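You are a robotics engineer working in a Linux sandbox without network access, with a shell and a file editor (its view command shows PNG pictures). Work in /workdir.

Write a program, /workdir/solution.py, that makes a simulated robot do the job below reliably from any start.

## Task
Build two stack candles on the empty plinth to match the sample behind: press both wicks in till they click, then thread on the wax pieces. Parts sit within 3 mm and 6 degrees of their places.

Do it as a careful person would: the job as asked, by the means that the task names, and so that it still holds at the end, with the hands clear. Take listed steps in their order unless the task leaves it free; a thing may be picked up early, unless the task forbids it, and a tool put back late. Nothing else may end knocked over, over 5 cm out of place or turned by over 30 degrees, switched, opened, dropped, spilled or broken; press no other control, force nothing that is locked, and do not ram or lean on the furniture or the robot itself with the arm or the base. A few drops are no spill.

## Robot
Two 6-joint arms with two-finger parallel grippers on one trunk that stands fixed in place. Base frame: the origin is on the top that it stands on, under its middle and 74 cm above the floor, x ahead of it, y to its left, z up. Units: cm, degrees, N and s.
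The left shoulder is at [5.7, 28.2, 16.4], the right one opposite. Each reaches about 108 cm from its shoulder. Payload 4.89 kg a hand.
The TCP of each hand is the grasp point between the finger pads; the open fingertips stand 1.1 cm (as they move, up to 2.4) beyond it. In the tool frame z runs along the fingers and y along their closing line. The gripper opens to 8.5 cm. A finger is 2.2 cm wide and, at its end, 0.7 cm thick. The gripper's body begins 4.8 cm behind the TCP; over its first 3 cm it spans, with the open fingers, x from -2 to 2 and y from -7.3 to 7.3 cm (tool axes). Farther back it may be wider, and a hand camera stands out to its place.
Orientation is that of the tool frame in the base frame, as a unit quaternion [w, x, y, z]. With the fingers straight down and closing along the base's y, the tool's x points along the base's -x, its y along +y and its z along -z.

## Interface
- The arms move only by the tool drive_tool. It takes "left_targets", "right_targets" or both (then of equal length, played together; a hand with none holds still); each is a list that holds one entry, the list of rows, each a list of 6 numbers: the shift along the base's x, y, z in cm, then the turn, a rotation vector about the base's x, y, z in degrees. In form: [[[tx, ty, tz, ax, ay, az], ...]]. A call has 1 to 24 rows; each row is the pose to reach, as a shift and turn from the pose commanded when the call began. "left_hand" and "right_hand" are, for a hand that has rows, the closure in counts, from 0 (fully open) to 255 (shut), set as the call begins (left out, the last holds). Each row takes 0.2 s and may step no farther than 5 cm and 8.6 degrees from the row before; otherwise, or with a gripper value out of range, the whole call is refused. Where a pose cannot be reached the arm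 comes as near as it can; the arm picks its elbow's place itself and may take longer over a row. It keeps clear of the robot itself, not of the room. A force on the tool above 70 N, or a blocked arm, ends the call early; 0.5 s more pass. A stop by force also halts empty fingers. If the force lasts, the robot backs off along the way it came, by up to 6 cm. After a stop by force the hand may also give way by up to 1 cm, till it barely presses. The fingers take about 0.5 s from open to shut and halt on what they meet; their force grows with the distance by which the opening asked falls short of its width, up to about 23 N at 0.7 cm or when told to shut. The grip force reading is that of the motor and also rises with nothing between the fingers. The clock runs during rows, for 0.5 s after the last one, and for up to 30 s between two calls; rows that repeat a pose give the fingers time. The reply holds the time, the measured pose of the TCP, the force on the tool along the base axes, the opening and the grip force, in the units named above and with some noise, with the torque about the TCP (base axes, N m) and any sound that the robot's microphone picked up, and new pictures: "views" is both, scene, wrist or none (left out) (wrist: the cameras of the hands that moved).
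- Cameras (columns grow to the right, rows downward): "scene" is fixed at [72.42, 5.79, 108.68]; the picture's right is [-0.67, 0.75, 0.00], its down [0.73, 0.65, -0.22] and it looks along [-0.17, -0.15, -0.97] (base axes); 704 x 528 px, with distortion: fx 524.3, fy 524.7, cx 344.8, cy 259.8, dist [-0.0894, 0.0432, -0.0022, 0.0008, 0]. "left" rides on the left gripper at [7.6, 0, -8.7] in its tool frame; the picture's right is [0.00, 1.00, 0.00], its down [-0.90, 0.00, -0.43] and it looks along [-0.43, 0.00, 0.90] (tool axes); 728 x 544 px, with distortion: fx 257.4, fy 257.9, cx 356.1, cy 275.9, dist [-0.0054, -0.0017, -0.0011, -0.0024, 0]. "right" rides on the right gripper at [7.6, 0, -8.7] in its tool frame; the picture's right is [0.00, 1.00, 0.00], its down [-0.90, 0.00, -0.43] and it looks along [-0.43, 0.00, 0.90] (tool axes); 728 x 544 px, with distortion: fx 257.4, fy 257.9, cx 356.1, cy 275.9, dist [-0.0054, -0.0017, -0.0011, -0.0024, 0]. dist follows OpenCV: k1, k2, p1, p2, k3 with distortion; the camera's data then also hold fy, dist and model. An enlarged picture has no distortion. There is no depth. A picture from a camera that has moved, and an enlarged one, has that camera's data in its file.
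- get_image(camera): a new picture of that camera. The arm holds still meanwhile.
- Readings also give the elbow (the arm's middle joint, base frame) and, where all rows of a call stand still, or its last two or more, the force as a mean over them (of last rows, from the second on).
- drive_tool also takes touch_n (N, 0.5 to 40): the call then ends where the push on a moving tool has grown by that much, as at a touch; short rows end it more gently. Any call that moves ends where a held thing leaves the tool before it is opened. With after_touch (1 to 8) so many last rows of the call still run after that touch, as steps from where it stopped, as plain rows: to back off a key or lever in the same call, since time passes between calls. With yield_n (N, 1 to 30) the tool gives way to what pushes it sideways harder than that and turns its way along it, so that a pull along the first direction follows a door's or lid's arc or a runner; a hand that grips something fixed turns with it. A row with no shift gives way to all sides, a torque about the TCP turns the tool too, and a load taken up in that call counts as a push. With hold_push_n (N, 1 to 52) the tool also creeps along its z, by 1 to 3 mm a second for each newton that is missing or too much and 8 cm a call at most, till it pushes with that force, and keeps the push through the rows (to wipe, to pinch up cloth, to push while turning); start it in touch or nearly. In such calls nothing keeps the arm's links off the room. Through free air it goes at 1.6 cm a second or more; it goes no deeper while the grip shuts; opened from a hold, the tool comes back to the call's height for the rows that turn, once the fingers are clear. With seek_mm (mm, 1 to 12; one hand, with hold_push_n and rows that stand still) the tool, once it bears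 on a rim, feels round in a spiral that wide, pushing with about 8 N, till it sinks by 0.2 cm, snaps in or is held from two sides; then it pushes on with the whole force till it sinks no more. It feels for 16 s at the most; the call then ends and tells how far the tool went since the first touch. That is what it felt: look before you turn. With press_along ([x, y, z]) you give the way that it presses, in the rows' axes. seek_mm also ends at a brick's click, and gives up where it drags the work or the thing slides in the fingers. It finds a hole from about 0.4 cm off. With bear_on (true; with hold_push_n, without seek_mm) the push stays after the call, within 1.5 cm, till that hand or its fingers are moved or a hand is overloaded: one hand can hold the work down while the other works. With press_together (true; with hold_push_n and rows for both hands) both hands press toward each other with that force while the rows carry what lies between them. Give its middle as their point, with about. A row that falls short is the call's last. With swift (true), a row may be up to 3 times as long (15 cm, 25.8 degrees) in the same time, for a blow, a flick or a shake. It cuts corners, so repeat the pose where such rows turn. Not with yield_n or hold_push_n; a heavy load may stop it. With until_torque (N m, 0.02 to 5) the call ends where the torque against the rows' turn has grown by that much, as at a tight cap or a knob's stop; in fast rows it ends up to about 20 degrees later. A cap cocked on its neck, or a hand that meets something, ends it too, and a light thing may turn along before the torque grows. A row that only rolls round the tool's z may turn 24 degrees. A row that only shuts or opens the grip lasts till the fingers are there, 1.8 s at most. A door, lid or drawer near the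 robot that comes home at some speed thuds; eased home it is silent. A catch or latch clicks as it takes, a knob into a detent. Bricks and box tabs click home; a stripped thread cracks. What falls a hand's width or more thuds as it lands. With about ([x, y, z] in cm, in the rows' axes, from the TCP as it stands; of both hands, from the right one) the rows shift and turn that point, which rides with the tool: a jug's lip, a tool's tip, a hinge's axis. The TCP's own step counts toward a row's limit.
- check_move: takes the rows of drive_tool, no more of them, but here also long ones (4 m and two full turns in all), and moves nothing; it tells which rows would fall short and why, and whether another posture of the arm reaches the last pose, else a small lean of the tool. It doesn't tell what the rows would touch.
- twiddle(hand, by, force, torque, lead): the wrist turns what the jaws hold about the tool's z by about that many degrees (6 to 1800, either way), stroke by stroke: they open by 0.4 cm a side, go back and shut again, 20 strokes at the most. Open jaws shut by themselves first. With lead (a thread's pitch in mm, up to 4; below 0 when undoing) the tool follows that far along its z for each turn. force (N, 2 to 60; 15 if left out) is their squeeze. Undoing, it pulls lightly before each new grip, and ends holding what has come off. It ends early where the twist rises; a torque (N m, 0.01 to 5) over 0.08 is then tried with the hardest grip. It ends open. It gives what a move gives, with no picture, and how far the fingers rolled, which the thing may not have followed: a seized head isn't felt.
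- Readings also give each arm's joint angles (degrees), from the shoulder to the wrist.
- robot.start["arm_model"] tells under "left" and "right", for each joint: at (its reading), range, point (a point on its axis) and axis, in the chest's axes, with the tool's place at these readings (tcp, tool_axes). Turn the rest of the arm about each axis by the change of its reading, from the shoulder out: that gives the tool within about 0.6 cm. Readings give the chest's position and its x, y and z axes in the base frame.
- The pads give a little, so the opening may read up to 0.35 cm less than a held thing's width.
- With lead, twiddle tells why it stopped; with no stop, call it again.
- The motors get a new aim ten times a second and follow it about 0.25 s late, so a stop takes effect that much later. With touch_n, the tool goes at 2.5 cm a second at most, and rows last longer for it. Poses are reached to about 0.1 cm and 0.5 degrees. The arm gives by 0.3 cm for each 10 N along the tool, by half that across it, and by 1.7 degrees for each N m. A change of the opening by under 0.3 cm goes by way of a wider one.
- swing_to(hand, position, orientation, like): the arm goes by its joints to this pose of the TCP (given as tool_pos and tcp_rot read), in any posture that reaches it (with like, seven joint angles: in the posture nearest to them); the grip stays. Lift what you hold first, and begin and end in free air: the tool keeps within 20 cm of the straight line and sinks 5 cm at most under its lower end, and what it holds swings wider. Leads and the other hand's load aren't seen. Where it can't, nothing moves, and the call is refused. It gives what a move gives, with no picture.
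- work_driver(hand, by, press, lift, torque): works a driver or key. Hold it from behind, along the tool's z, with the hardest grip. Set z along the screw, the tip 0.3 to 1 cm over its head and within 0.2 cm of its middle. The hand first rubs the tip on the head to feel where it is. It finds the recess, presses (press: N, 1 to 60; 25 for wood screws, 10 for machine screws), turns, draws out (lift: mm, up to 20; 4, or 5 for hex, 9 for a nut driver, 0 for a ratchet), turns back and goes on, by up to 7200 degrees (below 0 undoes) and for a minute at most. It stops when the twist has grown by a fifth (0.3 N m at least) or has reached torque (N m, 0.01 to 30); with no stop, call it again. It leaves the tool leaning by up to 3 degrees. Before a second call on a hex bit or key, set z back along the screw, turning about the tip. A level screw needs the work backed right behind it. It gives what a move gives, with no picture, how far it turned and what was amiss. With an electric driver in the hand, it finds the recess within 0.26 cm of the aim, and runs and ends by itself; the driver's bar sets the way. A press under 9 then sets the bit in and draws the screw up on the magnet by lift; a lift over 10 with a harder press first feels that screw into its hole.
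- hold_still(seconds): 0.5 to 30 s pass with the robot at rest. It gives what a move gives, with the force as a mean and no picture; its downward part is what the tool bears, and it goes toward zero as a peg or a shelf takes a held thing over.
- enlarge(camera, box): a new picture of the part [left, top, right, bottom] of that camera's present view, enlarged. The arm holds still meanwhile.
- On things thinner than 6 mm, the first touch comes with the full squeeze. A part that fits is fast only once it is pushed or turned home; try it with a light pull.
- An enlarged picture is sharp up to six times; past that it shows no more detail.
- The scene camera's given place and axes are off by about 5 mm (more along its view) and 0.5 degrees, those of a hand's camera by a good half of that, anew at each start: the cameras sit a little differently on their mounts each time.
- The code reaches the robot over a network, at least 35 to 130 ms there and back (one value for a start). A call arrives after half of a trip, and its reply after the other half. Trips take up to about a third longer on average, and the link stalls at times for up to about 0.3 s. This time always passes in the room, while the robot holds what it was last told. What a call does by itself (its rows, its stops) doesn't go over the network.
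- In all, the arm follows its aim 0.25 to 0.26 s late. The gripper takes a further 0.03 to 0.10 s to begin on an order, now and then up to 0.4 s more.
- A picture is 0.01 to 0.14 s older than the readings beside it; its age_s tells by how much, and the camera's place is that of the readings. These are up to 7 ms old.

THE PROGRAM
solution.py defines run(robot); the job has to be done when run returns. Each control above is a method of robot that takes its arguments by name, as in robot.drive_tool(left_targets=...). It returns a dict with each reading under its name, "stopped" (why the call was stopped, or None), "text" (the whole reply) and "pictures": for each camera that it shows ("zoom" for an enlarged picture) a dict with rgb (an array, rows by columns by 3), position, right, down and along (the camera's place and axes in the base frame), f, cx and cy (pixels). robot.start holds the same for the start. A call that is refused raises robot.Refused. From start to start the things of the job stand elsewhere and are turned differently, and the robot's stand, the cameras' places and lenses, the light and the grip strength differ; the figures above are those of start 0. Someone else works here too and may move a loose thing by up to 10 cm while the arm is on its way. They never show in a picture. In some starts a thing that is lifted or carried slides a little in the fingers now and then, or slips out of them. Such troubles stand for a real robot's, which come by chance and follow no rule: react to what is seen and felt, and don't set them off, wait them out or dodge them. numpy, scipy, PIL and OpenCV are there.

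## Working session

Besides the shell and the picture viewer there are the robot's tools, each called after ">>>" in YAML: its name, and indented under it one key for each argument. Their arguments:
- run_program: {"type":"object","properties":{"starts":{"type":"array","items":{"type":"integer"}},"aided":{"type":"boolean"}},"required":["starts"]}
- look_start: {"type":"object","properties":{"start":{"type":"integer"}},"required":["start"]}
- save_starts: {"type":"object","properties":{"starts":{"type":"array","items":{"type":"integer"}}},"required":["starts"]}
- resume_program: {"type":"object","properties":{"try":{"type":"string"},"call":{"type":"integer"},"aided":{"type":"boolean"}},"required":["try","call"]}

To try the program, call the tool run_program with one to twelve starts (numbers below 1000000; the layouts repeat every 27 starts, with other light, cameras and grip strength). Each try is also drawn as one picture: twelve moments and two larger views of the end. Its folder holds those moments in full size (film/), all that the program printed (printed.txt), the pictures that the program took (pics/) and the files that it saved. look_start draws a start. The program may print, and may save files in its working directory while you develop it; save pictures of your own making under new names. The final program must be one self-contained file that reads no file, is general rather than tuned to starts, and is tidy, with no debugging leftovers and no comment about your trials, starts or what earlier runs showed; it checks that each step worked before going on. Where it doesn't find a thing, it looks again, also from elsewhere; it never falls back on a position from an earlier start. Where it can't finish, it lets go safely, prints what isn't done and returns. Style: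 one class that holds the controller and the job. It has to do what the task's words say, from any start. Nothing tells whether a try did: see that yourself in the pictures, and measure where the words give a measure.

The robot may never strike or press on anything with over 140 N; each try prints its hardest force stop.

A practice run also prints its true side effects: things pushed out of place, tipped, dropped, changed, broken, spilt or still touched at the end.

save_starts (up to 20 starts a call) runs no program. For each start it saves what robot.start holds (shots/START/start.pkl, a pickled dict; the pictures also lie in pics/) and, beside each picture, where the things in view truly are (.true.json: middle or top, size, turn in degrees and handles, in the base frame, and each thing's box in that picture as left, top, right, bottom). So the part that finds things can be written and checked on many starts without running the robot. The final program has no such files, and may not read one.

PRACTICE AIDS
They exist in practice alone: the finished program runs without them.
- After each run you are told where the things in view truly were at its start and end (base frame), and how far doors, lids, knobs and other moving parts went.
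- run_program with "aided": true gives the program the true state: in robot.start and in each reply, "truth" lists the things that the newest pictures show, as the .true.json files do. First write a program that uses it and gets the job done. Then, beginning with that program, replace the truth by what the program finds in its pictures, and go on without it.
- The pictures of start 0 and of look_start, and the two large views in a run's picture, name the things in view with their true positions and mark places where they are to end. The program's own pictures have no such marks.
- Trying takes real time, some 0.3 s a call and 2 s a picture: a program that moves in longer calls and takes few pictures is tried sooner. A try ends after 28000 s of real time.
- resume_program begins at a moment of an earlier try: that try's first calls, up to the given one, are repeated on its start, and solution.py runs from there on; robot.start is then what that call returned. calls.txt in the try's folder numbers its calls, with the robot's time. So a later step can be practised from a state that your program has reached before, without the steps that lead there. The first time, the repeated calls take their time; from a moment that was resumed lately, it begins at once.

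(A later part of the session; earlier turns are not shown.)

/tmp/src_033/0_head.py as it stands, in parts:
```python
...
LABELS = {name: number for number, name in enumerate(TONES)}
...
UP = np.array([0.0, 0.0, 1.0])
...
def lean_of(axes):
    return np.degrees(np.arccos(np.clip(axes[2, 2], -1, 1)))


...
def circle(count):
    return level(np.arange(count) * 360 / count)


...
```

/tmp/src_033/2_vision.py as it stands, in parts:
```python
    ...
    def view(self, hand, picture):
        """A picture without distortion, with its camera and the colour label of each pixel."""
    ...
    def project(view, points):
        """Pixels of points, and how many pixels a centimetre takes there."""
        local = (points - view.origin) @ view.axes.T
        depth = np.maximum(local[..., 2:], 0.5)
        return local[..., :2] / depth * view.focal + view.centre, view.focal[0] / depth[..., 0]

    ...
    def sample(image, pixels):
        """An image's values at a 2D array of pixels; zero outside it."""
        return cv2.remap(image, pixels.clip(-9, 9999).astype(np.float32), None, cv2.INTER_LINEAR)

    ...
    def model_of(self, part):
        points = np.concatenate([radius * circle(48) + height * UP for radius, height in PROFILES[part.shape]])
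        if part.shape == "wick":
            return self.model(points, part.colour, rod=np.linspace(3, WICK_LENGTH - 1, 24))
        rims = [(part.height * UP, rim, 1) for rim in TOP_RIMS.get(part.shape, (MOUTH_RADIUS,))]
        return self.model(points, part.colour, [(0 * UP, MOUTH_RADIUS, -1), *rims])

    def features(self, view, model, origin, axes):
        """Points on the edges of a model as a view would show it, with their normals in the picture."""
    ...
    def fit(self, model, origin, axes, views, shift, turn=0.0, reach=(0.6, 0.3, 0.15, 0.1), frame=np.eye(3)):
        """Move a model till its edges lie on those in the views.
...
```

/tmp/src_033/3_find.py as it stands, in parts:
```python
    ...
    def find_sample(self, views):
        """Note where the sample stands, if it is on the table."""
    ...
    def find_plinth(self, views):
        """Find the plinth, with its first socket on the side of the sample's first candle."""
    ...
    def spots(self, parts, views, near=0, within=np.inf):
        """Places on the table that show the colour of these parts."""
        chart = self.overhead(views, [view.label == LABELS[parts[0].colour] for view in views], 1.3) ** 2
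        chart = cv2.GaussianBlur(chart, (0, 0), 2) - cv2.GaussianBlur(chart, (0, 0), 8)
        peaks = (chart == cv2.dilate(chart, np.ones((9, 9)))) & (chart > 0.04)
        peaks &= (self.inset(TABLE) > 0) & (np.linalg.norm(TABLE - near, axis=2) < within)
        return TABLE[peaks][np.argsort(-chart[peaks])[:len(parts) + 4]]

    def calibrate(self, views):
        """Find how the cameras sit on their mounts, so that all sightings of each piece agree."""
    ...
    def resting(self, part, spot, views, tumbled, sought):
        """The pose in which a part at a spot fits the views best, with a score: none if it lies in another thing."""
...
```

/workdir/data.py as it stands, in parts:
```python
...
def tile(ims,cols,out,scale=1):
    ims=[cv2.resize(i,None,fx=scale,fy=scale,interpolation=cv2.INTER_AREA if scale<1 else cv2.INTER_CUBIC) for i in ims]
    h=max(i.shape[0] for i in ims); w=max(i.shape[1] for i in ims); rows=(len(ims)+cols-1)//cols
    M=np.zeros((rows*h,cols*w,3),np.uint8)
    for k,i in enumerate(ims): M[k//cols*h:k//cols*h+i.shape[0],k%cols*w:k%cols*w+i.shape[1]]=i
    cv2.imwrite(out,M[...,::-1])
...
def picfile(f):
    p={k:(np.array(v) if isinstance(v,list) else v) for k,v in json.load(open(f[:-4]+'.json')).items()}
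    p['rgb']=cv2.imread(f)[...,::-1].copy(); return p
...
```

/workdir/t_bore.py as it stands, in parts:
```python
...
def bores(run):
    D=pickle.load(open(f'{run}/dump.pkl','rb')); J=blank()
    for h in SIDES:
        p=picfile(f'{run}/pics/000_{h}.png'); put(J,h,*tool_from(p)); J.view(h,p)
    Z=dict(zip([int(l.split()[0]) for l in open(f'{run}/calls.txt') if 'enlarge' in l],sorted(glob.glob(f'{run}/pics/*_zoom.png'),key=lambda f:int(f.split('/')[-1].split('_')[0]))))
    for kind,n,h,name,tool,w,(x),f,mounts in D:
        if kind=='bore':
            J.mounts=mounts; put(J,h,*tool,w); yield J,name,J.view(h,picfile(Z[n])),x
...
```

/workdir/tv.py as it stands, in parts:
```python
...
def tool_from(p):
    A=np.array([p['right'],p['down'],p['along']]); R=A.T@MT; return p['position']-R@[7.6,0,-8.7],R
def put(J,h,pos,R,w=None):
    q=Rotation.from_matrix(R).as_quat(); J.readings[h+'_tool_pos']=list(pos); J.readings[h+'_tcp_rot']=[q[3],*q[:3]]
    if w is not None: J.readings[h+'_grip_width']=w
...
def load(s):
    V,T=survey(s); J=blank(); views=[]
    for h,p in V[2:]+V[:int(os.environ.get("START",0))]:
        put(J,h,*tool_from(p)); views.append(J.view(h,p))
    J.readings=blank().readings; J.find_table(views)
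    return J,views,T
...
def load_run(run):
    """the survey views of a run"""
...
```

```bash
cd /workdir; grep -n -A42 "== green cone" runs/034_start2/log.txt | cut -c1-200; echo; grep -A22 "== purple dome" runs/034_start4/log.txt | cut -c1-200;  grep -A22 "== pink ball" runs/034_start4/log.txt | cut -c1-200
```

```text
87:[207|284] == green cone 1
88-[207|284]  grasp [ 43.4 -21.1  -0. ] right True [195.  50.] room 2.8
89-[211|290]  look True moved [-0.04  0.19  0.  ] err [ 0.18  0.1  -0.  ] tilt 0.0/0
90-[219|302]  hold True d [ 0.18 -0.11 -0.08] lean [ 0.  -0.5] o 0.59 h 0.83 r 0.00 w 4.33 err [ 0.09  0.1  -0.08] tilt 0.5/0
91-[219|302]  target [30.09 -7.99 19.3 ] off [-0.13  0.18] lean 0.0 h 0.00 r 0.90 heading 195 [([30.0, -8.1, 10.3], 0)]
92-[220|304]  EXP entry 0.05 dir 53
93-[224|309]  align 4 [-0.02 -0.  ] [31.03 -8.05 23.16] lean 0.2
94-[225|310]  let go at [-0.23 -0.01  9.51]
95-[226|311]    heard pop
96-[228|313]  seated True 0 err [ 0.32 -0.17  0.  ] tilt 0.0/0
97-[228|313]  press again
98-[237|324]  pressed 5 12.17 [0.5, 3.8, 10.3] [0.03, 0.13, -0.02]
99-[239|327]  press again
100-[246|337]    heard snap
101-[246|337]  pressed 3 12.49 [-0.4, 0.8, 6.9] [-0.06, 0.01, 0.02]
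102-[248|340] == purple drum 0
103-[248|340]  grasp [ 43.5 -37.9  -0. ] right True [165.  50.] room 4.2
104-[253|348]  look True moved [-0.01  0.03 -0.  ] err [ 0.3   0.01 -0.  ] tilt 0.0/0
105-[257|356]  search [ 43.5 -37.9  -0. ]
106-[338|468]  search [ 30.3 -18.2  -0. ]
107-[421|587]  search [ 30.3 -18.2  -0. ]
108-[436|607]  found [ 47.  -44.7  -0. ] err [ 0.1   0.14 -0.  ] tilt 0.0/0
109-[436|607]  grasp [ 47.  -44.7  -0. ] right True [150.  50.] room 4.2
110-[439|610]  look True moved [ 0.23 -0.2   0.  ] err [ 0.34 -0.05 -0.  ] tilt 0.0/0
111-[447|622]  hold True d [ 0.25 -0.11 -0.22] lean [-0.1 -0.4] o 0.55 h 0.70 r 0.00 w 3.63 err [ 0.3   0.02 -0.02] tilt 0.5/1
112-[447|622]  target [ 30.28 -18.23  19.3 ] off [ 0.01 -0.06] lean 0.0 h 0.00 r 0.92 heading 150 [([30.0, -18.2, 10.3], 0)]
113-[448|624]  EXP entry 0.25 dir 290
114-[450|627]  align 2 [0.02 0.01] [ 31.29 -18.73  23.42] lean 0.0
115-[451|628]  let go at [0.06 0.13 8.7 ]
116-[454|631]  seated True 0 err [ 0.26 -0.07 -0.  ] tilt 0.0/0
117-[454|631] == yellow ball 1
118-[454|631]  grasp [ 51.5 -10.7   0. ] right True [180.  50.] room 4.1
119-[458|636]  look True moved [ 0.03  0.14 -0.  ] err [ 0.25  0.1  -0.  ] tilt 0.0/0
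120-[466|648]  hold True d [-0.02 -0.15 -0.09] lean [-0.1  1. ] o 0.68 h 0.73 r 0.00 w 4.13 err [ 0.16  0.08 -0.04] tilt 0.9/0
121-[466|648]  target [30.26 -8.12 19.3 ] off [0.04 0.05] lean 0.0 h 0.00 r 0.92 heading 180 [([30.1, -8.2, 10.3], 0)]
122-[467|650]  EXP entry 0.45 dir 178
123-[473|658]  align 6 [-0.01  0.01] [31.3  -8.22 23.32] lean 0.5
124-[474|660]  let go at [0.22 0.08 6.33]
125-[477|662]  seated True 0 err [0.02 0.03 0.  ] tilt 0.0/0
126-[477|662] == orange cone 0
127-[477|662]  grasp [45.5 21.4 -0. ] right True [150.  50.] room 2.0
128-[480|667]  look True moved [0.1  0.11 0.  ] err [ 0.27 -0.04 -0.  ] tilt 0.0/0
129-[489|681]  hold True d [ 0.04 -0.1  -0.1 ] lean [-0.  0.] o 0.39 h 0.80 r 0.00 w 4.31 err [ 0.22  0.04 -0.05] tilt 0.2/0

[290|390] == purple dome 1
[290|390]  grasp [34.2 29.2 -0. ] right True [165.  50.] room 4.2
[294|397]  look True moved [ 0.28 -0.13 -0.  ] err [ 0.29 -0.17 -0.  ] tilt 0.0/0
[299|407]    heard thud
[299|407]    STOPPED stopped in row 15 (right hand): the held thing left the tool; the commanded pose is now the measured one
[300|408]  search [39.4  6.5 23.9]
[306|414]  found [ 1.7 12.4  0. ] err [-34.33  -6.54   0.  ] tilt 0.0/0
[306|414]  grasp [ 1.7 12.4  0. ] NONE
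[306|414]  search [ 1.7 12.4  0. ]
[319|433]  found [36.3 18.9 -0. ] err [ 0.31  0.05 -0.  ] tilt 0.0/0
[319|433]  grasp [36.3 18.9 -0. ] left True [180.  50.] room 4.2
[326|445]  look True moved [-0.09 -0.    0.  ] err [ 0.22  0.04 -0.  ] tilt 0.0/0
[334|457]  hold True d [ 0.02 -0.09  0.31] lean [-0.1  0.4] o 0.81 h 0.76 r 0.00 w 3.07 err [ 0.28  0.06 -0.  ] tilt 0.3/1
[334|457]  target [31.86  3.06 19.3 ] off [0.11 0.16] lean 0.0 h 0.00 r 0.62 heading 180 [([31.6, 3.0, 10.3], 0)]
[335|459]  EXP entry 0.25 dir 26
[336|460]  align 1 [-0.02 -0.  ] [32.66  2.89 23.19] lean 0.3
[337|462]  let go at [-0.09  0.07  3.26]
[340|464]  seated True 0 err [ 0.24 -0.1  -0.  ] tilt 0.0/0
[340|464] == cream dome 0
[340|464]  grasp [ 58.6 -26.1   0. ] right True [165.  50.] room 4.2
[346|474]  look True moved [ 0.08 -0.07 -0.  ] err [ 0.34 -0.15 -0.  ] tilt 0.0/0
[354|487]  hold True d [-0.05  0.    0.  ] lean [ 0.  -0.2] o 0.74 h 0.71 r 0.00 w 3.13 err [ 0.28 -0.1  -0.01] tilt 0.3/0
[354|487]  target [30.04 -6.95 19.3 ] off [ 0.09 -0.01] lean 0.0 h 0.00 r 0.67 heading 165 [([29.8, -6.9, 10.3], 0)]
[118|150] == pink ball 0
[118|150]  grasp [46.4 23.  -0. ] left True [180.  50.] room 3.5
[124|160]  look True moved [0.14 0.05 0.  ] err [0.21 0.06 0.  ] tilt 0.0/0
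[132|173]  hold True d [-0.22 -0.14 -0.02] lean [0.  0.2] o 0.81 h 0.74 r 0.00 w 4.07 err [ 0.29  0.13 -0.07] tilt 0.2/0
[132|173]  target [30.02 -6.8  19.3 ] off [0.07 0.14] lean 0.0 h 0.00 r 0.92 heading 165 [([29.8, -6.9, 10.3], 0)]
[133|174]  EXP entry 0.45 dir 28
[136|178]  align 3 [-0.  0.] [30.42 -7.14 23.28] lean 0.5
[137|180]    heard pop
[137|180]    touch 4 True [30.4, -7.11, 21.58] [-0.2, -0.2, 0.1] 4.07
[137|180]  let go at [-0.13  0.13 14.47]
[138|181]    heard snap
[140|183]  seated True 0 err [ 0.25 -0.04  0.  ] tilt 0.0/0
[140|183] == pink spindle 1
[140|183]  grasp [44.4 -7.6 -0. ] left True [195.  50.] room 4.0
[144|188]  look False moved [ 1.81 -3.77  0.  ] err [-0.07  0.7  -0.  ] tilt 0.0/0
[144|188]  grasp [ 46.2 -11.4  -0. ] left True [210.  50.] room 4.0
[147|190]  look False moved [ 1.87 -4.07 -0.  ] err [ 0.2   0.13 -0.  ] tilt 0.0/0
[147|190]  grasp [ 48.1 -15.5  -0. ] left True [225.  50.] room 4.0
[150|192]  look True moved [-0.04 -0.02 -0.  ] err [ 0.17  0.12 -0.  ] tilt 0.0/0
[158|205]  hold True d [ 0.13  0.07 -0.27] lean [-0.2 -0.8] o 0.86 h 0.80 r 0.00 w 4.99 err [ 0.17  0.14 -0.09] tilt 0.8/1
[158|205]  target [31.8   3.07 19.3 ] off [0.06 0.17] lean 0.0 h 0.00 r 0.92 heading 225 [([31.6, 3.0, 10.3], 0)]
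[159|207]  EXP entry 0.05 dir 102
[162|211]  align 3 [-0.02 -0.01] [32.56  3.61 23.46] lean 0.2
```

```bash
cd /workdir && cat t_pics.py; python t_pics.py 034_start2 252 300; sed -n 253,262p runs/034_start2/calls.txt
```

```text
# t_pics.py run first_call last_call : montage of the pictures taken between two calls
from tv import *
run=sys.argv[1]; a,b=map(int,sys.argv[2:4])
calls=[int(l.split()[0]) for l in open(f'{run}/calls.txt') if 'get_image' in l or 'enlarge' in l]
fs=sorted((f for f in glob.glob(f'{run}/pics/*.png') if not f.split('/')[-1].startswith('000')),key=lambda f:int(f.split('/')[-1].split('_')[0]))
def between_calls(a,b): return [(c,f) for c,f in zip(calls,fs) if a<=c<=b]
if __name__=='__main__':
    sel=between_calls(a,b); print(len(calls),len(fs),sel)
    tile([cv2.imread(f)[...,::-1] for c,f in sel],int(sys.argv[4]) if len(sys.argv)>4 else 3,'pics/a.png',.6)
253 347.9 s get_image
254 352.4 s drive_tool
255 353.3 s drive_tool
256 354.3 s drive_tool
257 355.7 s drive_tool
258 355.9 s check_move
259 358.6 s drive_tool
260 358.7 s get_image
261 358.9 s check_move
262 362.0 s drive_toolTraceback (most recent call last):
  File "/workdir/t_pics.py", line 4, in <module>
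    calls=[int(l.split()[0]) for l in open(f'{run}/calls.txt') if 'get_image' in l or 'enlarge' in l]
                                      ~~~~^^^^^^^^^^^^^^^^^^^^
FileNotFoundError: [Errno 2] No such file or directory: '034_start2/calls.txt'
```

```bash
cd /workdir && python t_pics.py runs/034_start2 252 300 4 | cut -c1-600
```

```text
122 122 [(253, 'runs/034_start2/pics/292_right.png'), (260, 'runs/034_start2/pics/300_right.png'), (263, 'runs/034_start2/pics/303_right.png'), (266, 'runs/034_start2/pics/306_right.png'), (270, 'runs/034_start2/pics/311_right.png'), (273, 'runs/034_start2/pics/314_right.png'), (276, 'runs/034_start2/pics/317_right.png'), (279, 'runs/034_start2/pics/320_right.png'), (283, 'runs/034_start2/pics/324_right.png'), (286, 'runs/034_start2/pics/328_right.png'), (289, 'runs/034_start2/pics/331_right.png'), (294, 'runs/034_start2/pics/336_left.png'), (297, 'runs/034_start2/pics/339_left.png')]
```

View /workdir/pics/a.png

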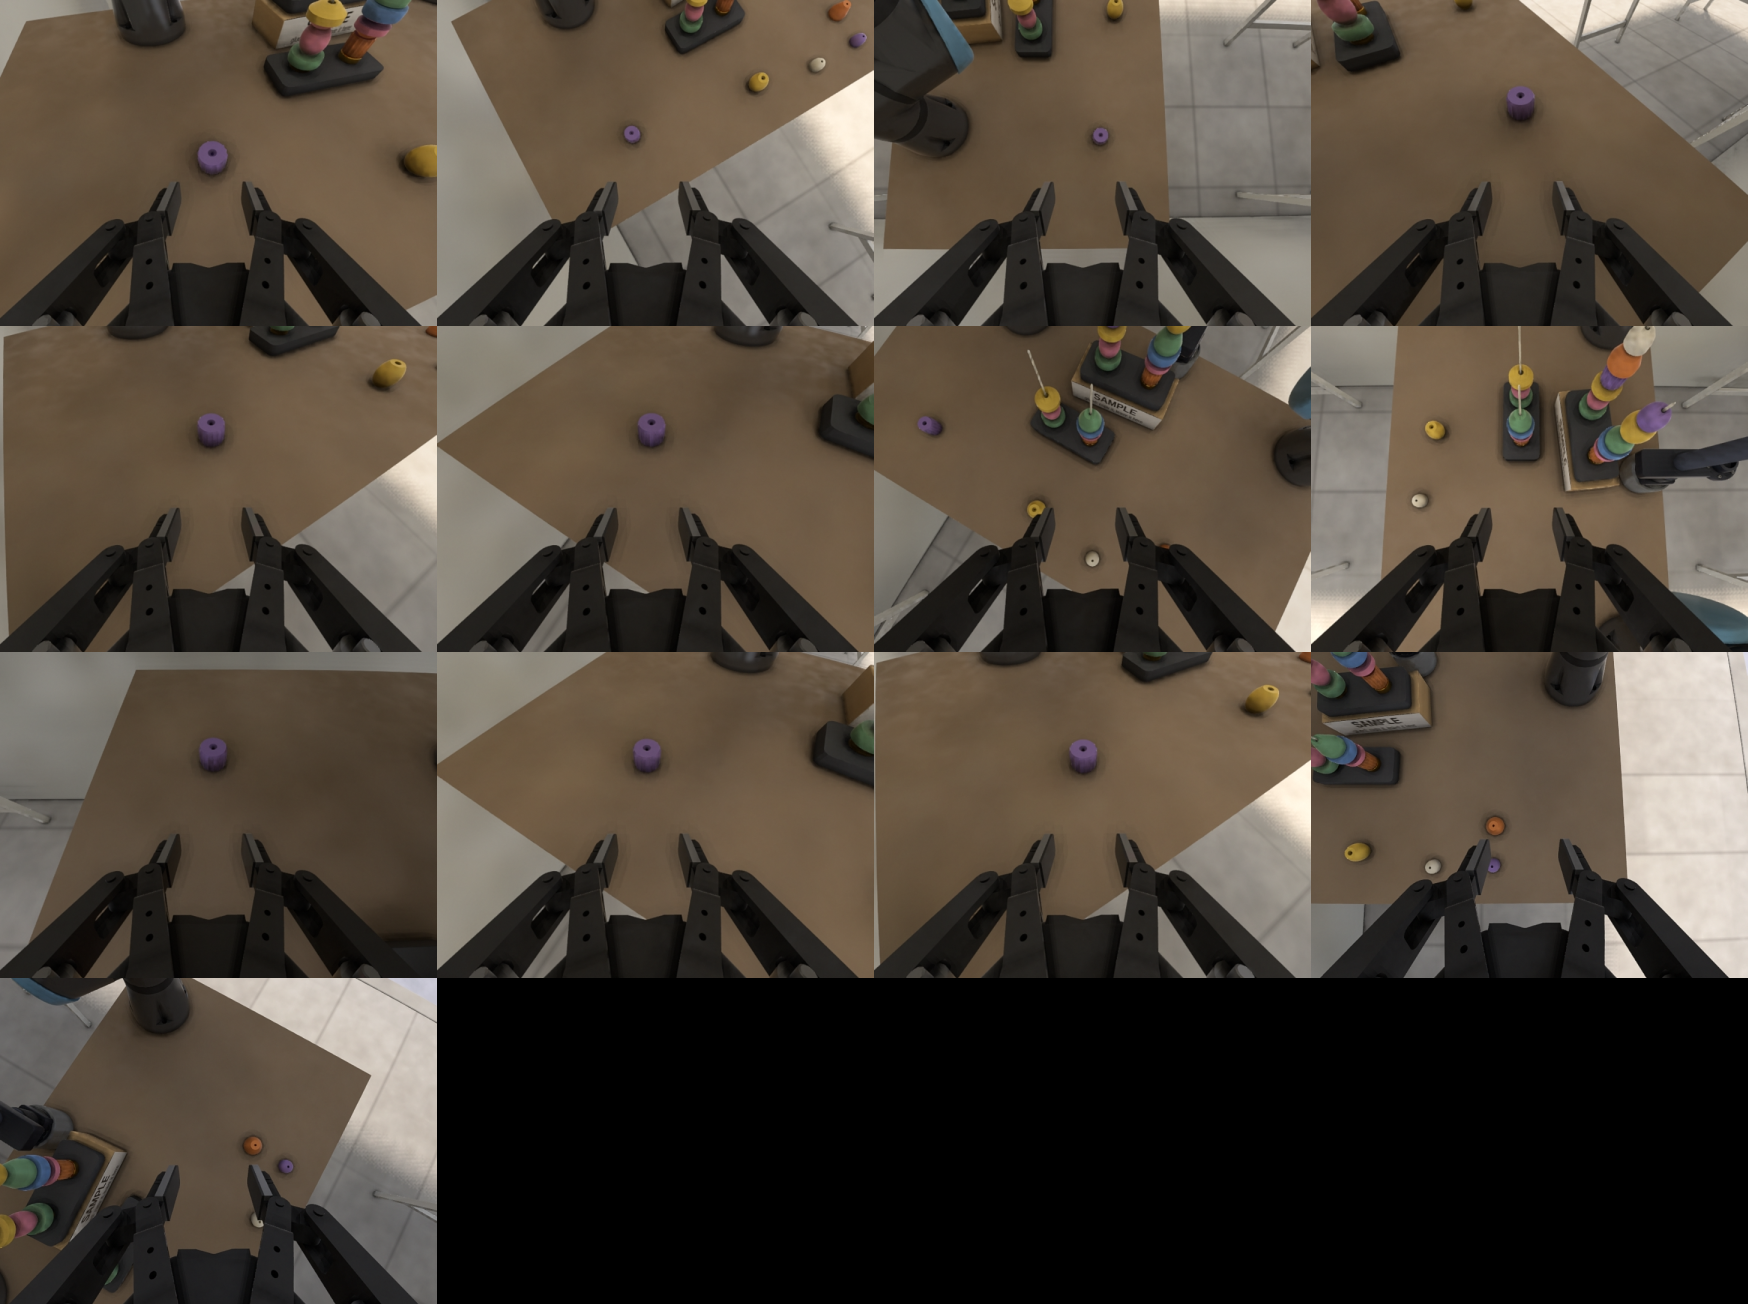

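```bash
cd /workdir && cat tv.py; cat t_tumble2.py | head -50; cat runs/034_start2/pics/306_right.json | head -c 900
```

```text
from data import *
import os,types,sys,time,glob
exec(''.join(open(f).read() for f in sorted(glob.glob('/workdir/src/*.py'))))
MT=np.array([[0,1,0],[-0.9026,0,-0.4304],[-0.4304,0,0.9026]])
def tool_from(p):
    A=np.array([p['right'],p['down'],p['along']]); R=A.T@MT; return p['position']-R@[7.6,0,-8.7],R
def put(J,h,pos,R,w=None):
    q=Rotation.from_matrix(R).as_quat(); J.readings[h+'_tool_pos']=list(pos); J.readings[h+'_tcp_rot']=[q[3],*q[:3]]
    if w is not None: J.readings[h+'_grip_width']=w
def blank():
    st={}
    for h,s in SIDES.items(): st.update({h+'_tool_pos':[48,30*s,57],h+'_tcp_rot':[0,0,1,0],h+'_grip_width':8.5})
    return CandleBuilder(types.SimpleNamespace(start=st))
def load(s):
    V,T=survey(s); J=blank(); views=[]
    for h,p in V[2:]+V[:int(os.environ.get("START",0))]:
        put(J,h,*tool_from(p)); views.append(J.view(h,p))
    J.readings=blank().readings; J.find_table(views)
    return J,views,T
def truth_of(part,T):
    c=[t for t in T if (('wick' in t['name']) if part.shape=='wick' else t['name']==f'{part.colour} wax {part.shape}')]
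    if not c: return None
    if part.origin is None: return c[0]
    return min(c,key=lambda t:np.linalg.norm(np.array(t['centre'])-part.origin))
def centre(part): return part.origin+part.axes[:,2]*(WICK_LENGTH if part.shape=='wick' else part.height)/2
def load_run(run):
    """the survey views of a run"""
    J=blank(); views=[]
    fs=sorted(f for f in glob.glob(f'{run}/pics/*.png') if 'scene' not in f and 'zoom' not in f and '/000_' not in f)[:6]
    for f in fs:
        h=f[:-4].split('_')[-1]; p=picfile(f); put(J,h,*tool_from(p)); views.append(J.view(h,p))
    J.readings=blank().readings; J.find_table(views)
    return J,views
# all searches of a dev run, against the logged truth tilt
from tv import *
for run in sys.argv[1:]:
    calls=[int(l.split()[0]) for l in open(f'{run}/calls.txt') if 'get_image' in l or 'enlarge' in l]
    fs=sorted((f for f in glob.glob(f'{run}/pics/*.png') if not f.split('/')[-1].startswith('000')),key=lambda f:int(f.split('/')[-1].split('_')[0]))
    J,views=load_run(run); J.calibrate(views); J.find_plinth(views); out=[]
    for l in open(f'{run}/log.txt'):
        n=int(l[1:].split('|')[0])
        if '== ' in l: name=l.split('== ')[1].replace('lay down ','').strip().rstrip(' 01')
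        if ' search [' in l: a=n
        if ' found ' in l and 'tilt' in l:
            V=[]
            for c,f in zip(calls,fs):
                if a<c<=n and 'zoom' not in f:
                    h=f[:-4].split('_')[-1]; p=picfile(f); put(J,h,*tool_from(p),5); V.append(J.view(h,p))
            part=[p for p in J.parts if p.name==name][0]
            num=lambda s:np.array(s.split(']')[0].split(),float); at=num(l.split('found [')[1])-num(l.split('err [')[1])
            m=J.find_parts([part],V[2:] or V,True,near=at,within=8)
            out.append(f"{name} {'missing' if m else '%.0f'%lean_of(part.axes)}/{l.split('/')[1].split()[0]}"); part.origin=None
    print(run,'; '.join(out))
{"position": [38.99, -59.36, 17.23], "right": [0.8687, -0.4954, 0.0018], "down": [-0.4508, -0.7918, -0.4121], "along": [0.2056, 0.3571, -0.9112], "f": 257.4, "cx": 356.1, "cy": 275.9, "fy": 257.9, "dist": [-0.0054, -0.0017, -0.0011, -0.0024, 0], "model": "radial", "age_s": 0.032}
```

```bash
cd /workdir && cat > t_s.py <<'EOF'
# t_s.py run part x y first last : scores of a part in the views between two calls
from tv import *
run,name=sys.argv[1:3]; x,y=map(float,sys.argv[3:5]); a,b=map(int,sys.argv[5:7])
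calls=[int(l.split()[0]) for l in open(f'{run}/calls.txt') if 'get_image' in l or 'enlarge' in l]
fs=sorted((f for f in glob.glob(f'{run}/pics/*.png') if not f.split('/')[-1].startswith('000')),key=lambda f:int(f.split('/')[-1].split('_')[0]))
J,views=load_run(run); J.calibrate(views); J.find_sample(views); J.find_plinth(views)
V=[]
for c,f in zip(calls,fs):
    if a<=c<=b and 'zoom' not in f:
        h=f[:-4].split('_')[-1]; p=picfile(f); put(J,h,*tool_from(p),5); V.append(J.view(h,p))
part=[p for p in J.parts if p.name==name][0]; at=np.array([x,y,0.])
print('spots',J.spots([part],V,near=at,within=8))
m=J.model_of(part); ims=[]
for sp in J.spots([part],V,near=at,within=8):
    f=J.resting(part,sp,V,True,[part]); print(sp,f.origin.round(2),round(lean_of(f.axes)),f.score,f.outline,f.hole,f.rod)
for v in V:
    f=J.fit(m,at,np.eye(3),[v],(1,1,0)); print(f.origin.round(2),round(f.outline,2),round(f.hole,2),round(f.rod,2))
    px=J.project(v,at+UP*(9 if name=='wick' else 1.4))[0].astype(int); r=140 if name=='wick' else 45
    im=v.rgb.copy().astype(np.uint8); own=(v.label==LABELS[part.colour])
    sl=np.s_[max(px[1]-r,0):px[1]+r,max(px[0]-r,0):px[0]+r]; k=400/(2*r)
    A=cv2.resize(im[sl],None,fx=k,fy=k,interpolation=cv2.INTER_NEAREST).copy()
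    for kind,P,N in J.features(v,m,f.origin,f.axes):
        for q in J.project(v,P)[0]: cv2.circle(A,tuple(((q+.5-[sl[1].start,sl[0].start])*k).astype(int)),1,(0,255,0),-1)
    B=cv2.resize(cv2.applyColorMap((v.label*30).astype(np.uint8),cv2.COLORMAP_JET)[sl],None,fx=k,fy=k,interpolation=cv2.INTER_NEAREST)
    ims+=[A,B]
tile([cv2.resize(i,(400,400)) for i in ims],4,'pics/a.png',1)
EOF
python t_s.py runs/034_start2 "purple drum" 46.9 -44.8 266 273
```

```text
spots [[ 47. -45.   0.]]
[ 47. -45.   0.] [ 47.19 -44.85  -0.  ] 0 0.37579254332031253 0.37579254332031253 0.3580198460187103 0.0
[ 46.92 -45.2   -0.  ] 0.62 0.73 0.0
[ 47.26 -44.92   0.  ] 0.62 0.79 0.0
[ 47.11 -44.65  -0.  ] 0.73 0.76 0.0
```

View /workdir/pics/a.png

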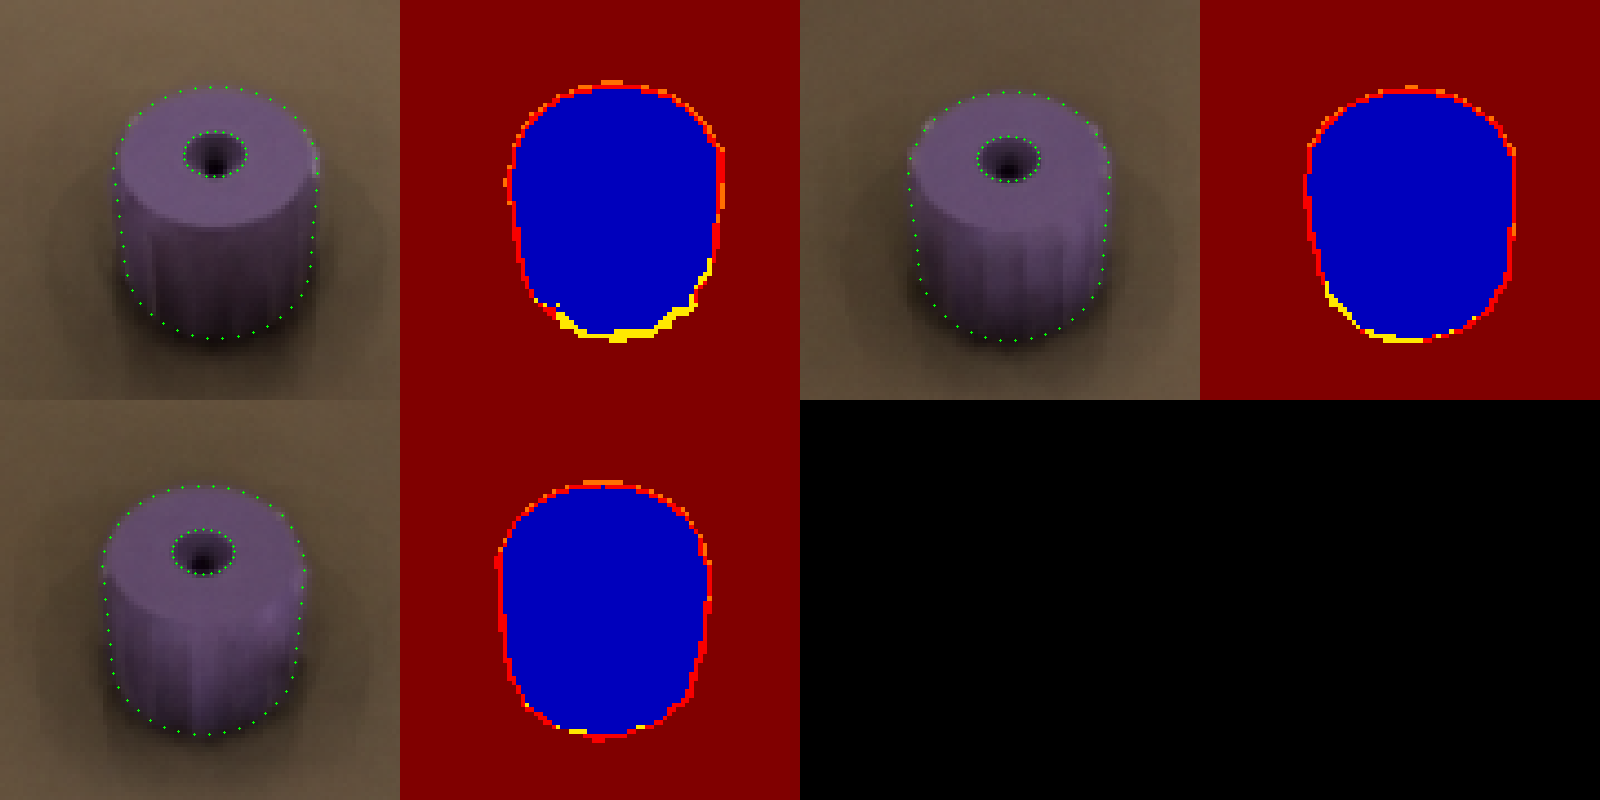

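```bash
cd /workdir && python t_s.py runs/033_start19 "wick" 46.4 -5.1 17 18; cp pics/a.png pics/b.png;  python t_pics.py runs/034_start4 300 319 3 | cut -c1-400
```

```text
spots [[46.5 -5.   0. ]]
[46.5 -5.   0. ] [46.22 -5.1  -0.  ] 0 0.13570781549709776 0.7731237350810548 0.0 0.01225964868862594
[46.22 -5.1  -0.  ] 0.77 0.0 0.01
77 77 [(303, 'runs/034_start4/pics/345_right.png'), (306, 'runs/034_start4/pics/348_right.png'), (309, 'runs/034_start4/pics/351_right.png'), (313, 'runs/034_start4/pics/355_right.png'), (316, 'runs/034_start4/pics/358_right.png'), (319, 'runs/034_start4/pics/362_right.png')]
```

View /workdir/pics/b.png

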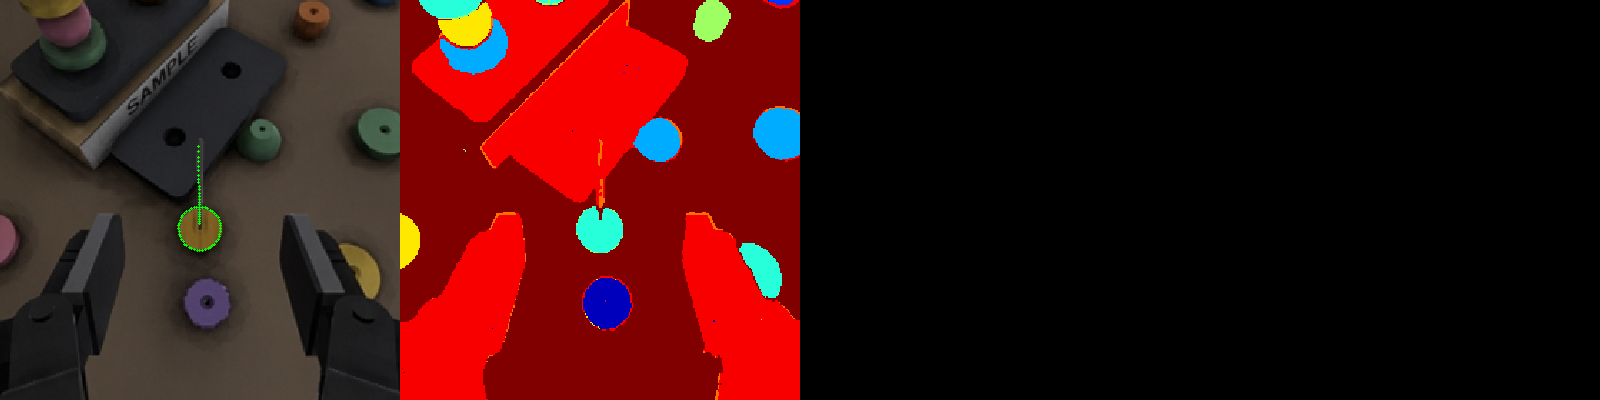

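View /workdir/pics/a.png

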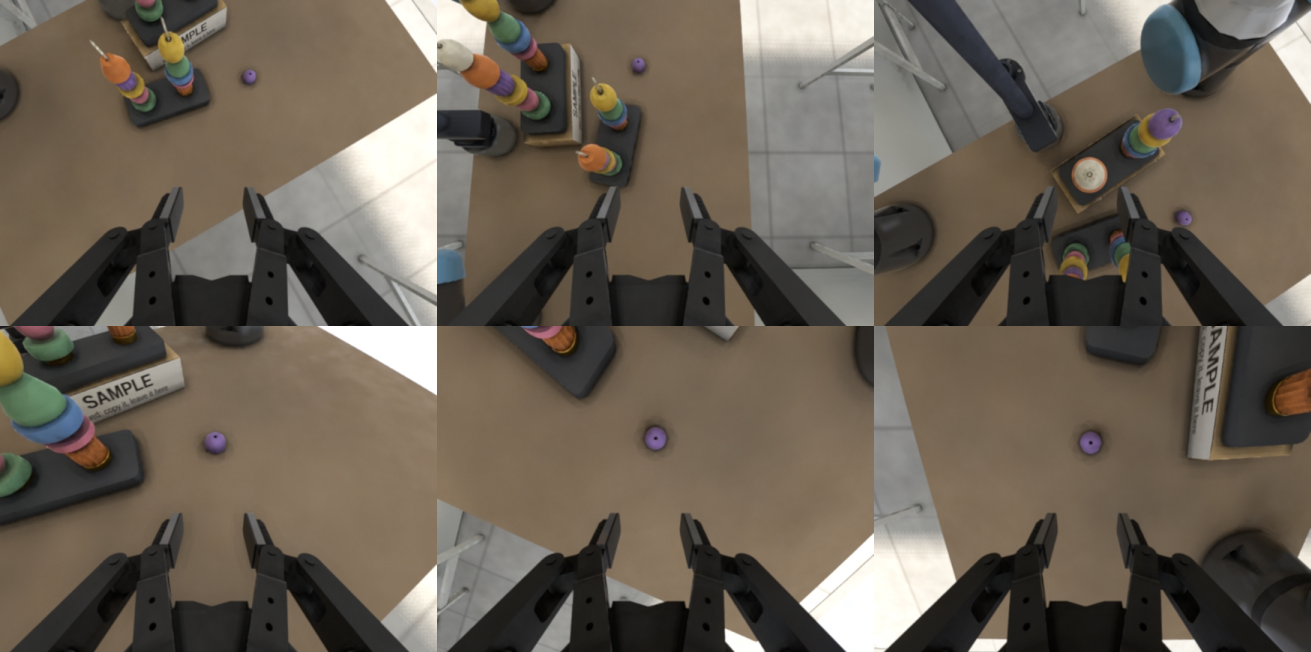

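```bash
cd /workdir && cat > t_rod.py <<'EOF'
from tv import *
import re
for run in sorted(glob.glob('runs/03[0234]_*')):
    calls=[int(l.split()[0]) for l in open(f'{run}/calls.txt') if 'get_image' in l or 'enlarge' in l]
    fs=sorted((f for f in glob.glob(f'{run}/pics/*.png') if not f.split('/')[-1].startswith('000')),key=lambda f:int(f.split('/')[-1].split('_')[0]))
    F=dict(zip(calls,fs))
    J,views=load_run(run); J.calibrate(views)
    D=pickle.load(open(f'{run}/dump.pkl','rb')); out=[]
    for d in D:
        if d[0]=='target' and d[3]!='wick':
            for n,tool in zip(d[1],d[4]):
                h=d[2]; p=picfile(F[n]); put(J,h,*tool,d[5]); v=J.view(h,p); f=d[7]
                P=f.origin+np.linspace(-2.5,-.4,12)[:,None]*f.axes[:,2]; px=J.project(v,P)[0][None]
                out.append((np.median(J.sample(v.rgb[...,2],px)),np.median(J.sample(v.light,px))))
    o=np.array(out); print(run,'tip blue',np.percentile(o[:,0],[0,50]).round(),'light',np.percentile(o[:,1],[0,50]).round(2),'table light',{h:round(float(np.exp(t[2]))) for h,t in J.table_tone.items()},flush=True)
EOF
python t_rod.py; cat >> t_s.py <<'EOF'
if name=='wick':
    for v in V:
        px=J.project(v,f.origin+m.rod[:,None]*f.axes[:,2])[0][None]; print(J.sample(v.rgb[...,2],px).round(),J.sample(v.light,px).round(2))
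EOF
python t_s.py runs/033_start19 "wick" 46.4 -5.1 17 18
```

```text
runs/030_start10 tip blue [145. 173.] light [0.46 0.56] table light {'left': 84, 'right': 85}
runs/030_start11 tip blue [125. 165.] light [0.28 0.39] table light {'left': 83, 'right': 97}
runs/030_start13 tip blue [145. 187.] light [0.28 0.4 ] table light {'left': 75, 'right': 117}
runs/030_start15 tip blue [151. 179.] light [0.46 0.6 ] table light {'left': 74, 'right': 105}
runs/030_start18 tip blue [144. 179.] light [0.41 0.59] table light {'left': 77, 'right': 99}
runs/030_start22 tip blue [164. 199.] light [0.37 0.46] table light {'left': 84, 'right': 93}
runs/032_start20 tip blue [ 55. 159.] light [-0.83  0.5 ] table light {'left': 73, 'right': 96}
runs/032_start21 tip blue [ 66. 156.] light [-0.63  0.36] table light {'left': 96, 'right': 91}
runs/032_start24 tip blue [ 79. 170.] light [-0.17  0.46] table light {'left': 85, 'right': 108}
runs/033_start19 tip blue [173. 222.] light [0.32 0.44] table light {'left': 82, 'right': 88}
runs/033_start23 tip blue [123. 157.] light [0.35 0.48] table light {'left': 76, 'right': 95}
runs/033_start25 tip blue [125. 167.] light [0.29 0.43] table light {'left': 89, 'right': 93}
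runs/033_start26 tip blue [120. 154.] light [0.3  0.48] table light {'left': 85, 'right': 105}
runs/033_start7 tip blue [108. 156.] light [0.11 0.32] table light {'left': 75, 'right': 98}
runs/033_start8 tip blue [124. 163.] light [0.38 0.5 ] table light {'left': 85, 'right': 89}
runs/034_start1 tip blue [107. 151.] light [0.23 0.47] table light {'left': 82, 'right': 103}
runs/034_start2 tip blue [117. 150.] light [0.41 0.5 ] table light {'left': 71, 'right': 89}
runs/034_start4 tip blue [136. 165.] light [0.39 0.53] table light {'left': 77, 'right': 96}
spots [[46.5 -5.   0. ]]
[46.5 -5.   0. ] [46.22 -5.1  -0.  ] 0 0.13570781549709776 0.7731237350810548 0.0 0.01225964868862594
[46.22 -5.1  -0.  ] 0.77 0.0 0.01
[[20. 27. 35. 38. 42. 43. 45. 52. 57. 56. 56. 54. 51. 49. 47. 44. 47. 46.
  47. 52. 53. 52. 46. 40.]] [[-0.39 -0.29 -0.19 -0.14 -0.09 -0.08 -0.07 -0.08 -0.07 -0.06 -0.06 -0.11
  -0.17 -0.21 -0.28 -0.33 -0.26 -0.26 -0.23 -0.13 -0.12 -0.13 -0.24 -0.34]]
```

```bash
cd /workdir && grep -H "met something\|left the tool" runs/02[89]*/printed.txt runs/03*/printed.txt | cut -c1-170; python - <<'EOF'
import glob,re
# where do slip-outs happen, and how large are slides
for run in sorted(glob.glob('runs/02[5-9]_*')+glob.glob('runs/03*')):
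    try: L=open(run+'/log.txt').read().split('\n')
    except OSError: continue
    for i,l in enumerate(L):
        if 'left the tool' in l:
            prev=[x for x in L[max(i-4,0):i] if 'heard' not in x][-1]; nxt=[x for x in L[i+1:i+4] if 'heard' not in x][0]
            print(run[5:],l.split(']')[0],l.split('stopped in')[1][:8],'| prev',prev[:40],'| next',nxt[:45])
EOF
```

```text
runs/028_start16/printed.txt:cream dome: stopped in row 4 (right hand): the held thing left the tool; the commanded pose is now the measured one
runs/028_start16/printed.txt:cream dome: the cream dome met something above its seat
runs/028_start16/printed.txt:cream dome: the cream dome met something above its seat
runs/028_start16/printed.txt:cream dome: the cream dome met something above its seat
runs/028_start3/printed.txt:purple dome: stopped in row 2 (right hand): the held thing left the tool; the commanded pose is now the measured one
runs/029_start17/printed.txt:pink ball: the pink ball met something above its seat
runs/029_start17/printed.txt:pink ball: the pink ball met something above its seat
runs/029_start17/printed.txt:pink ball: the pink ball met something above its seat
runs/029_start17/printed.txt:pink ball: the pink ball met something above its seat
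runs/029_start17/printed.txt:pink ball: the pink ball met something above its seat
runs/029_start17/printed.txt:pink ball: the pink ball met something above its seat
runs/029_start17/printed.txt:yellow ball: the yellow ball met something above its seat
runs/030_start10/printed.txt:green disc: stopped in row 3 (left hand): the held thing left the tool; the commanded pose is now the measured one
runs/031_start21/printed.txt:Trouble with the wick: stopped in row 10 (left hand): the held thing left the tool; the commanded pose is now the measured one
runs/031_start21/printed.txt:Trouble with the wick: stopped in row 4 (left hand): the held thing left the tool; the commanded pose is now the measured one
runs/031_start21/printed.txt:Trouble with the orange cone: the orange cone met something above its seat
runs/033_start25/printed.txt:Trouble with the pink ball: stopped in row 9 (right hand): the held thing left the tool; the commanded pose is now the measured one
runs/033_start26/printed.txt:Trouble with the wick: stopped in row 4 (right hand): the held thing left the tool; the commanded pose is now the measured one
runs/033_start26/printed.txt:Trouble with the yellow ball: stopped in row 12 (right hand): the held thing left the tool; the commanded pose is now the measured one
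runs/034_start4/printed.txt:Trouble with the purple dome: stopped in row 15 (right hand): the held thing left the tool; the commanded pose is now the measured one
025_start4 [56|78  row 1 ( | prev [55|78]  search [27.7 13.8  9.5] | next [56|78]  search [29.8 -6.8  0. ]
025_start4 [113|173  row 4 ( | prev [110|166]  look True moved [ 0.07  0.01  | next [113|173]  search [ 35.8 -19.2   8.6]
026_start14 [85|181  row 20  | prev [84|176]  set down | next [85|181]  search [ 53.6 -13.7  23.7]
026_start8 [207|361  row 1 ( | prev [206|360]  search [51.3  1.8  8.4] | next [207|361]  search [32.   5.9 -0. ]
028_start16 [311|455  row 4 ( | prev [308|447]  look True moved [-0.1   0.11  | next [312|456]  search [ 20.5 -26.8   8.7]
028_start3 [303|436  row 2 ( | prev [298|428]  look True moved [ 0.03  0.04  | next [304|437]  search [47.4 13.3  9. ]
030_start10 [96|139  row 3 ( | prev [93|133]  look True moved [ 0.04  0.17 - | next [97|140]  search [ 51.9 -40.6   5. ]
031_start21 [45|63  row 10  | prev [28|40]  search plinth | next [46|64]  search [40.9 20.5 26.8]
031_start21 [134|184  row 4 ( | prev [131|177]  look True moved [ 0.06  0.06  | next [135|185]  search [46.6 44.7  5.5]
033_start25 [115|149  row 9 ( | prev [110|140]  look True moved [ 0.02 -0.12  | next [116|150]  search [35.9 47.6 24.2]
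033_start26 [59|74  row 4 ( | prev [56|70]  target [ 2.632e+01 -9.280e+00   | next [66|81]  seated True 6 err [-0.01  0.18 -0.15
033_start26 [236|326  row 12  | prev [231|316]  look True moved [0.01 0.06 0. | next [237|327]  search [ 35.8 -10.   23.9]
034_start4 [299|407  row 15  | prev [294|397]  look True moved [ 0.28 -0.13  | next [300|408]  search [39.4  6.5 23.9]
```

```bash
cd /workdir && grep -A8 "== pink ball" runs/033_start25/log.txt | cut -c1-160; for r in 025_start4 028_start16 028_start3 030_start10 031_start21; do echo $r; grep -B3 -A4 "left the tool" runs/$r/log.txt | grep "grasp\|search\|found" | cut -c1-120; done
```

```text
[106|134] == pink ball 0
[106|134]  grasp [35.1 51.4  0. ] right True [120.  50.] room 2.8
[110|140]  look True moved [ 0.02 -0.12  0.  ] err [-0.06 -0.19  0.  ] tilt 0.0/0
[115|149]    heard thud
[115|149]    STOPPED stopped in row 9 (right hand): the held thing left the tool; the commanded pose is now the measured one
[116|150]  search [35.9 47.6 24.2]
[126|171]  found [32.1 36.4  1.2] err [ 0.16 -0.23  0.09] tilt 59.4/95
[126|171]  grasp [32.1 36.4  1.2] right True [21. -9.] room 0.3
[133|185]  look True moved [-0.36  0.19 -0.  ] err [-0.2  -0.04  0.09] tilt 59.0/95
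025_start4
[55|78]  search [27.7 13.8  9.5]
[56|78]  search [29.8 -6.8  0. ]
[66|96]  found [26.7 14.   0. ] err [ 0.02 -0.03 -0.05] tilt 0.0/0 score 0.76
[66|96]  grasp [26.7 14.   0. ] right True [195.  50.] room 2.0
[107|162]  grasp [ 35.  -18.8   0. ] right True [165.  50.] room 2.7
[113|173]  search [ 35.8 -19.2   8.6]
[124|192]  found [ 34.8 -18.8   0. ] err [0.05 0.02 0.  ] tilt 0.0/0 score 0.80
[124|192]  grasp [ 34.8 -18.8   0. ] right True [165.  50.] room 2.8
028_start16
[305|442]  grasp [ 19.5 -26.9   0. ] right True [180.  50.] room 3.3
[312|456]  search [ 20.5 -26.8   8.7]
[324|470]  found [ 17.2 -22.2   2. ] err [0.21 0.12 0.  ] tilt 168.2/180 score 0.58
[324|470]  grasp [ 17.2 -22.2   2. ] right False [164.  62.] room 1.6
028_start3
[295|422]  grasp [46.4 13.8  0. ] right True [150.  50.] room 3.8
[304|437]  search [47.4 13.3  9. ]
030_start10
[88|126]  grasp [ 51.4 -41.5   0. ] left True [240.  50.] room 3.1
[97|140]  search [ 51.9 -40.6   5. ]
[110|159]  found [ 50.7 -42.6   0. ] err [0.01 0.   0.  ] tilt 0.0/0 score 0.77
[110|159]  grasp [ 50.7 -42.6   0. ] right True [270.  50.] room 2.1
031_start21
[28|40]  search plinth
[46|64]  search [40.9 20.5 26.8]
[62|82]  found [41.4 29.4  2. ] err [ 0.22 -0.05  0.02] tilt 95.8/96
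[62|82]  grasp [41.4 29.4  2. ] left False [76.  1.] room 3.3
[128|174]  grasp [42.8 29.   2. ] left False [76.  1.] room 3.6
[135|185]  search [46.6 44.7  5.5]
[150|204]  found [42.8 29.2  2. ] err [ 0.13 -0.07 -0.02] tilt 96.1/96
[150|204]  grasp [42.8 29.2  2. ] left False [72.  1.] room 4.0
```

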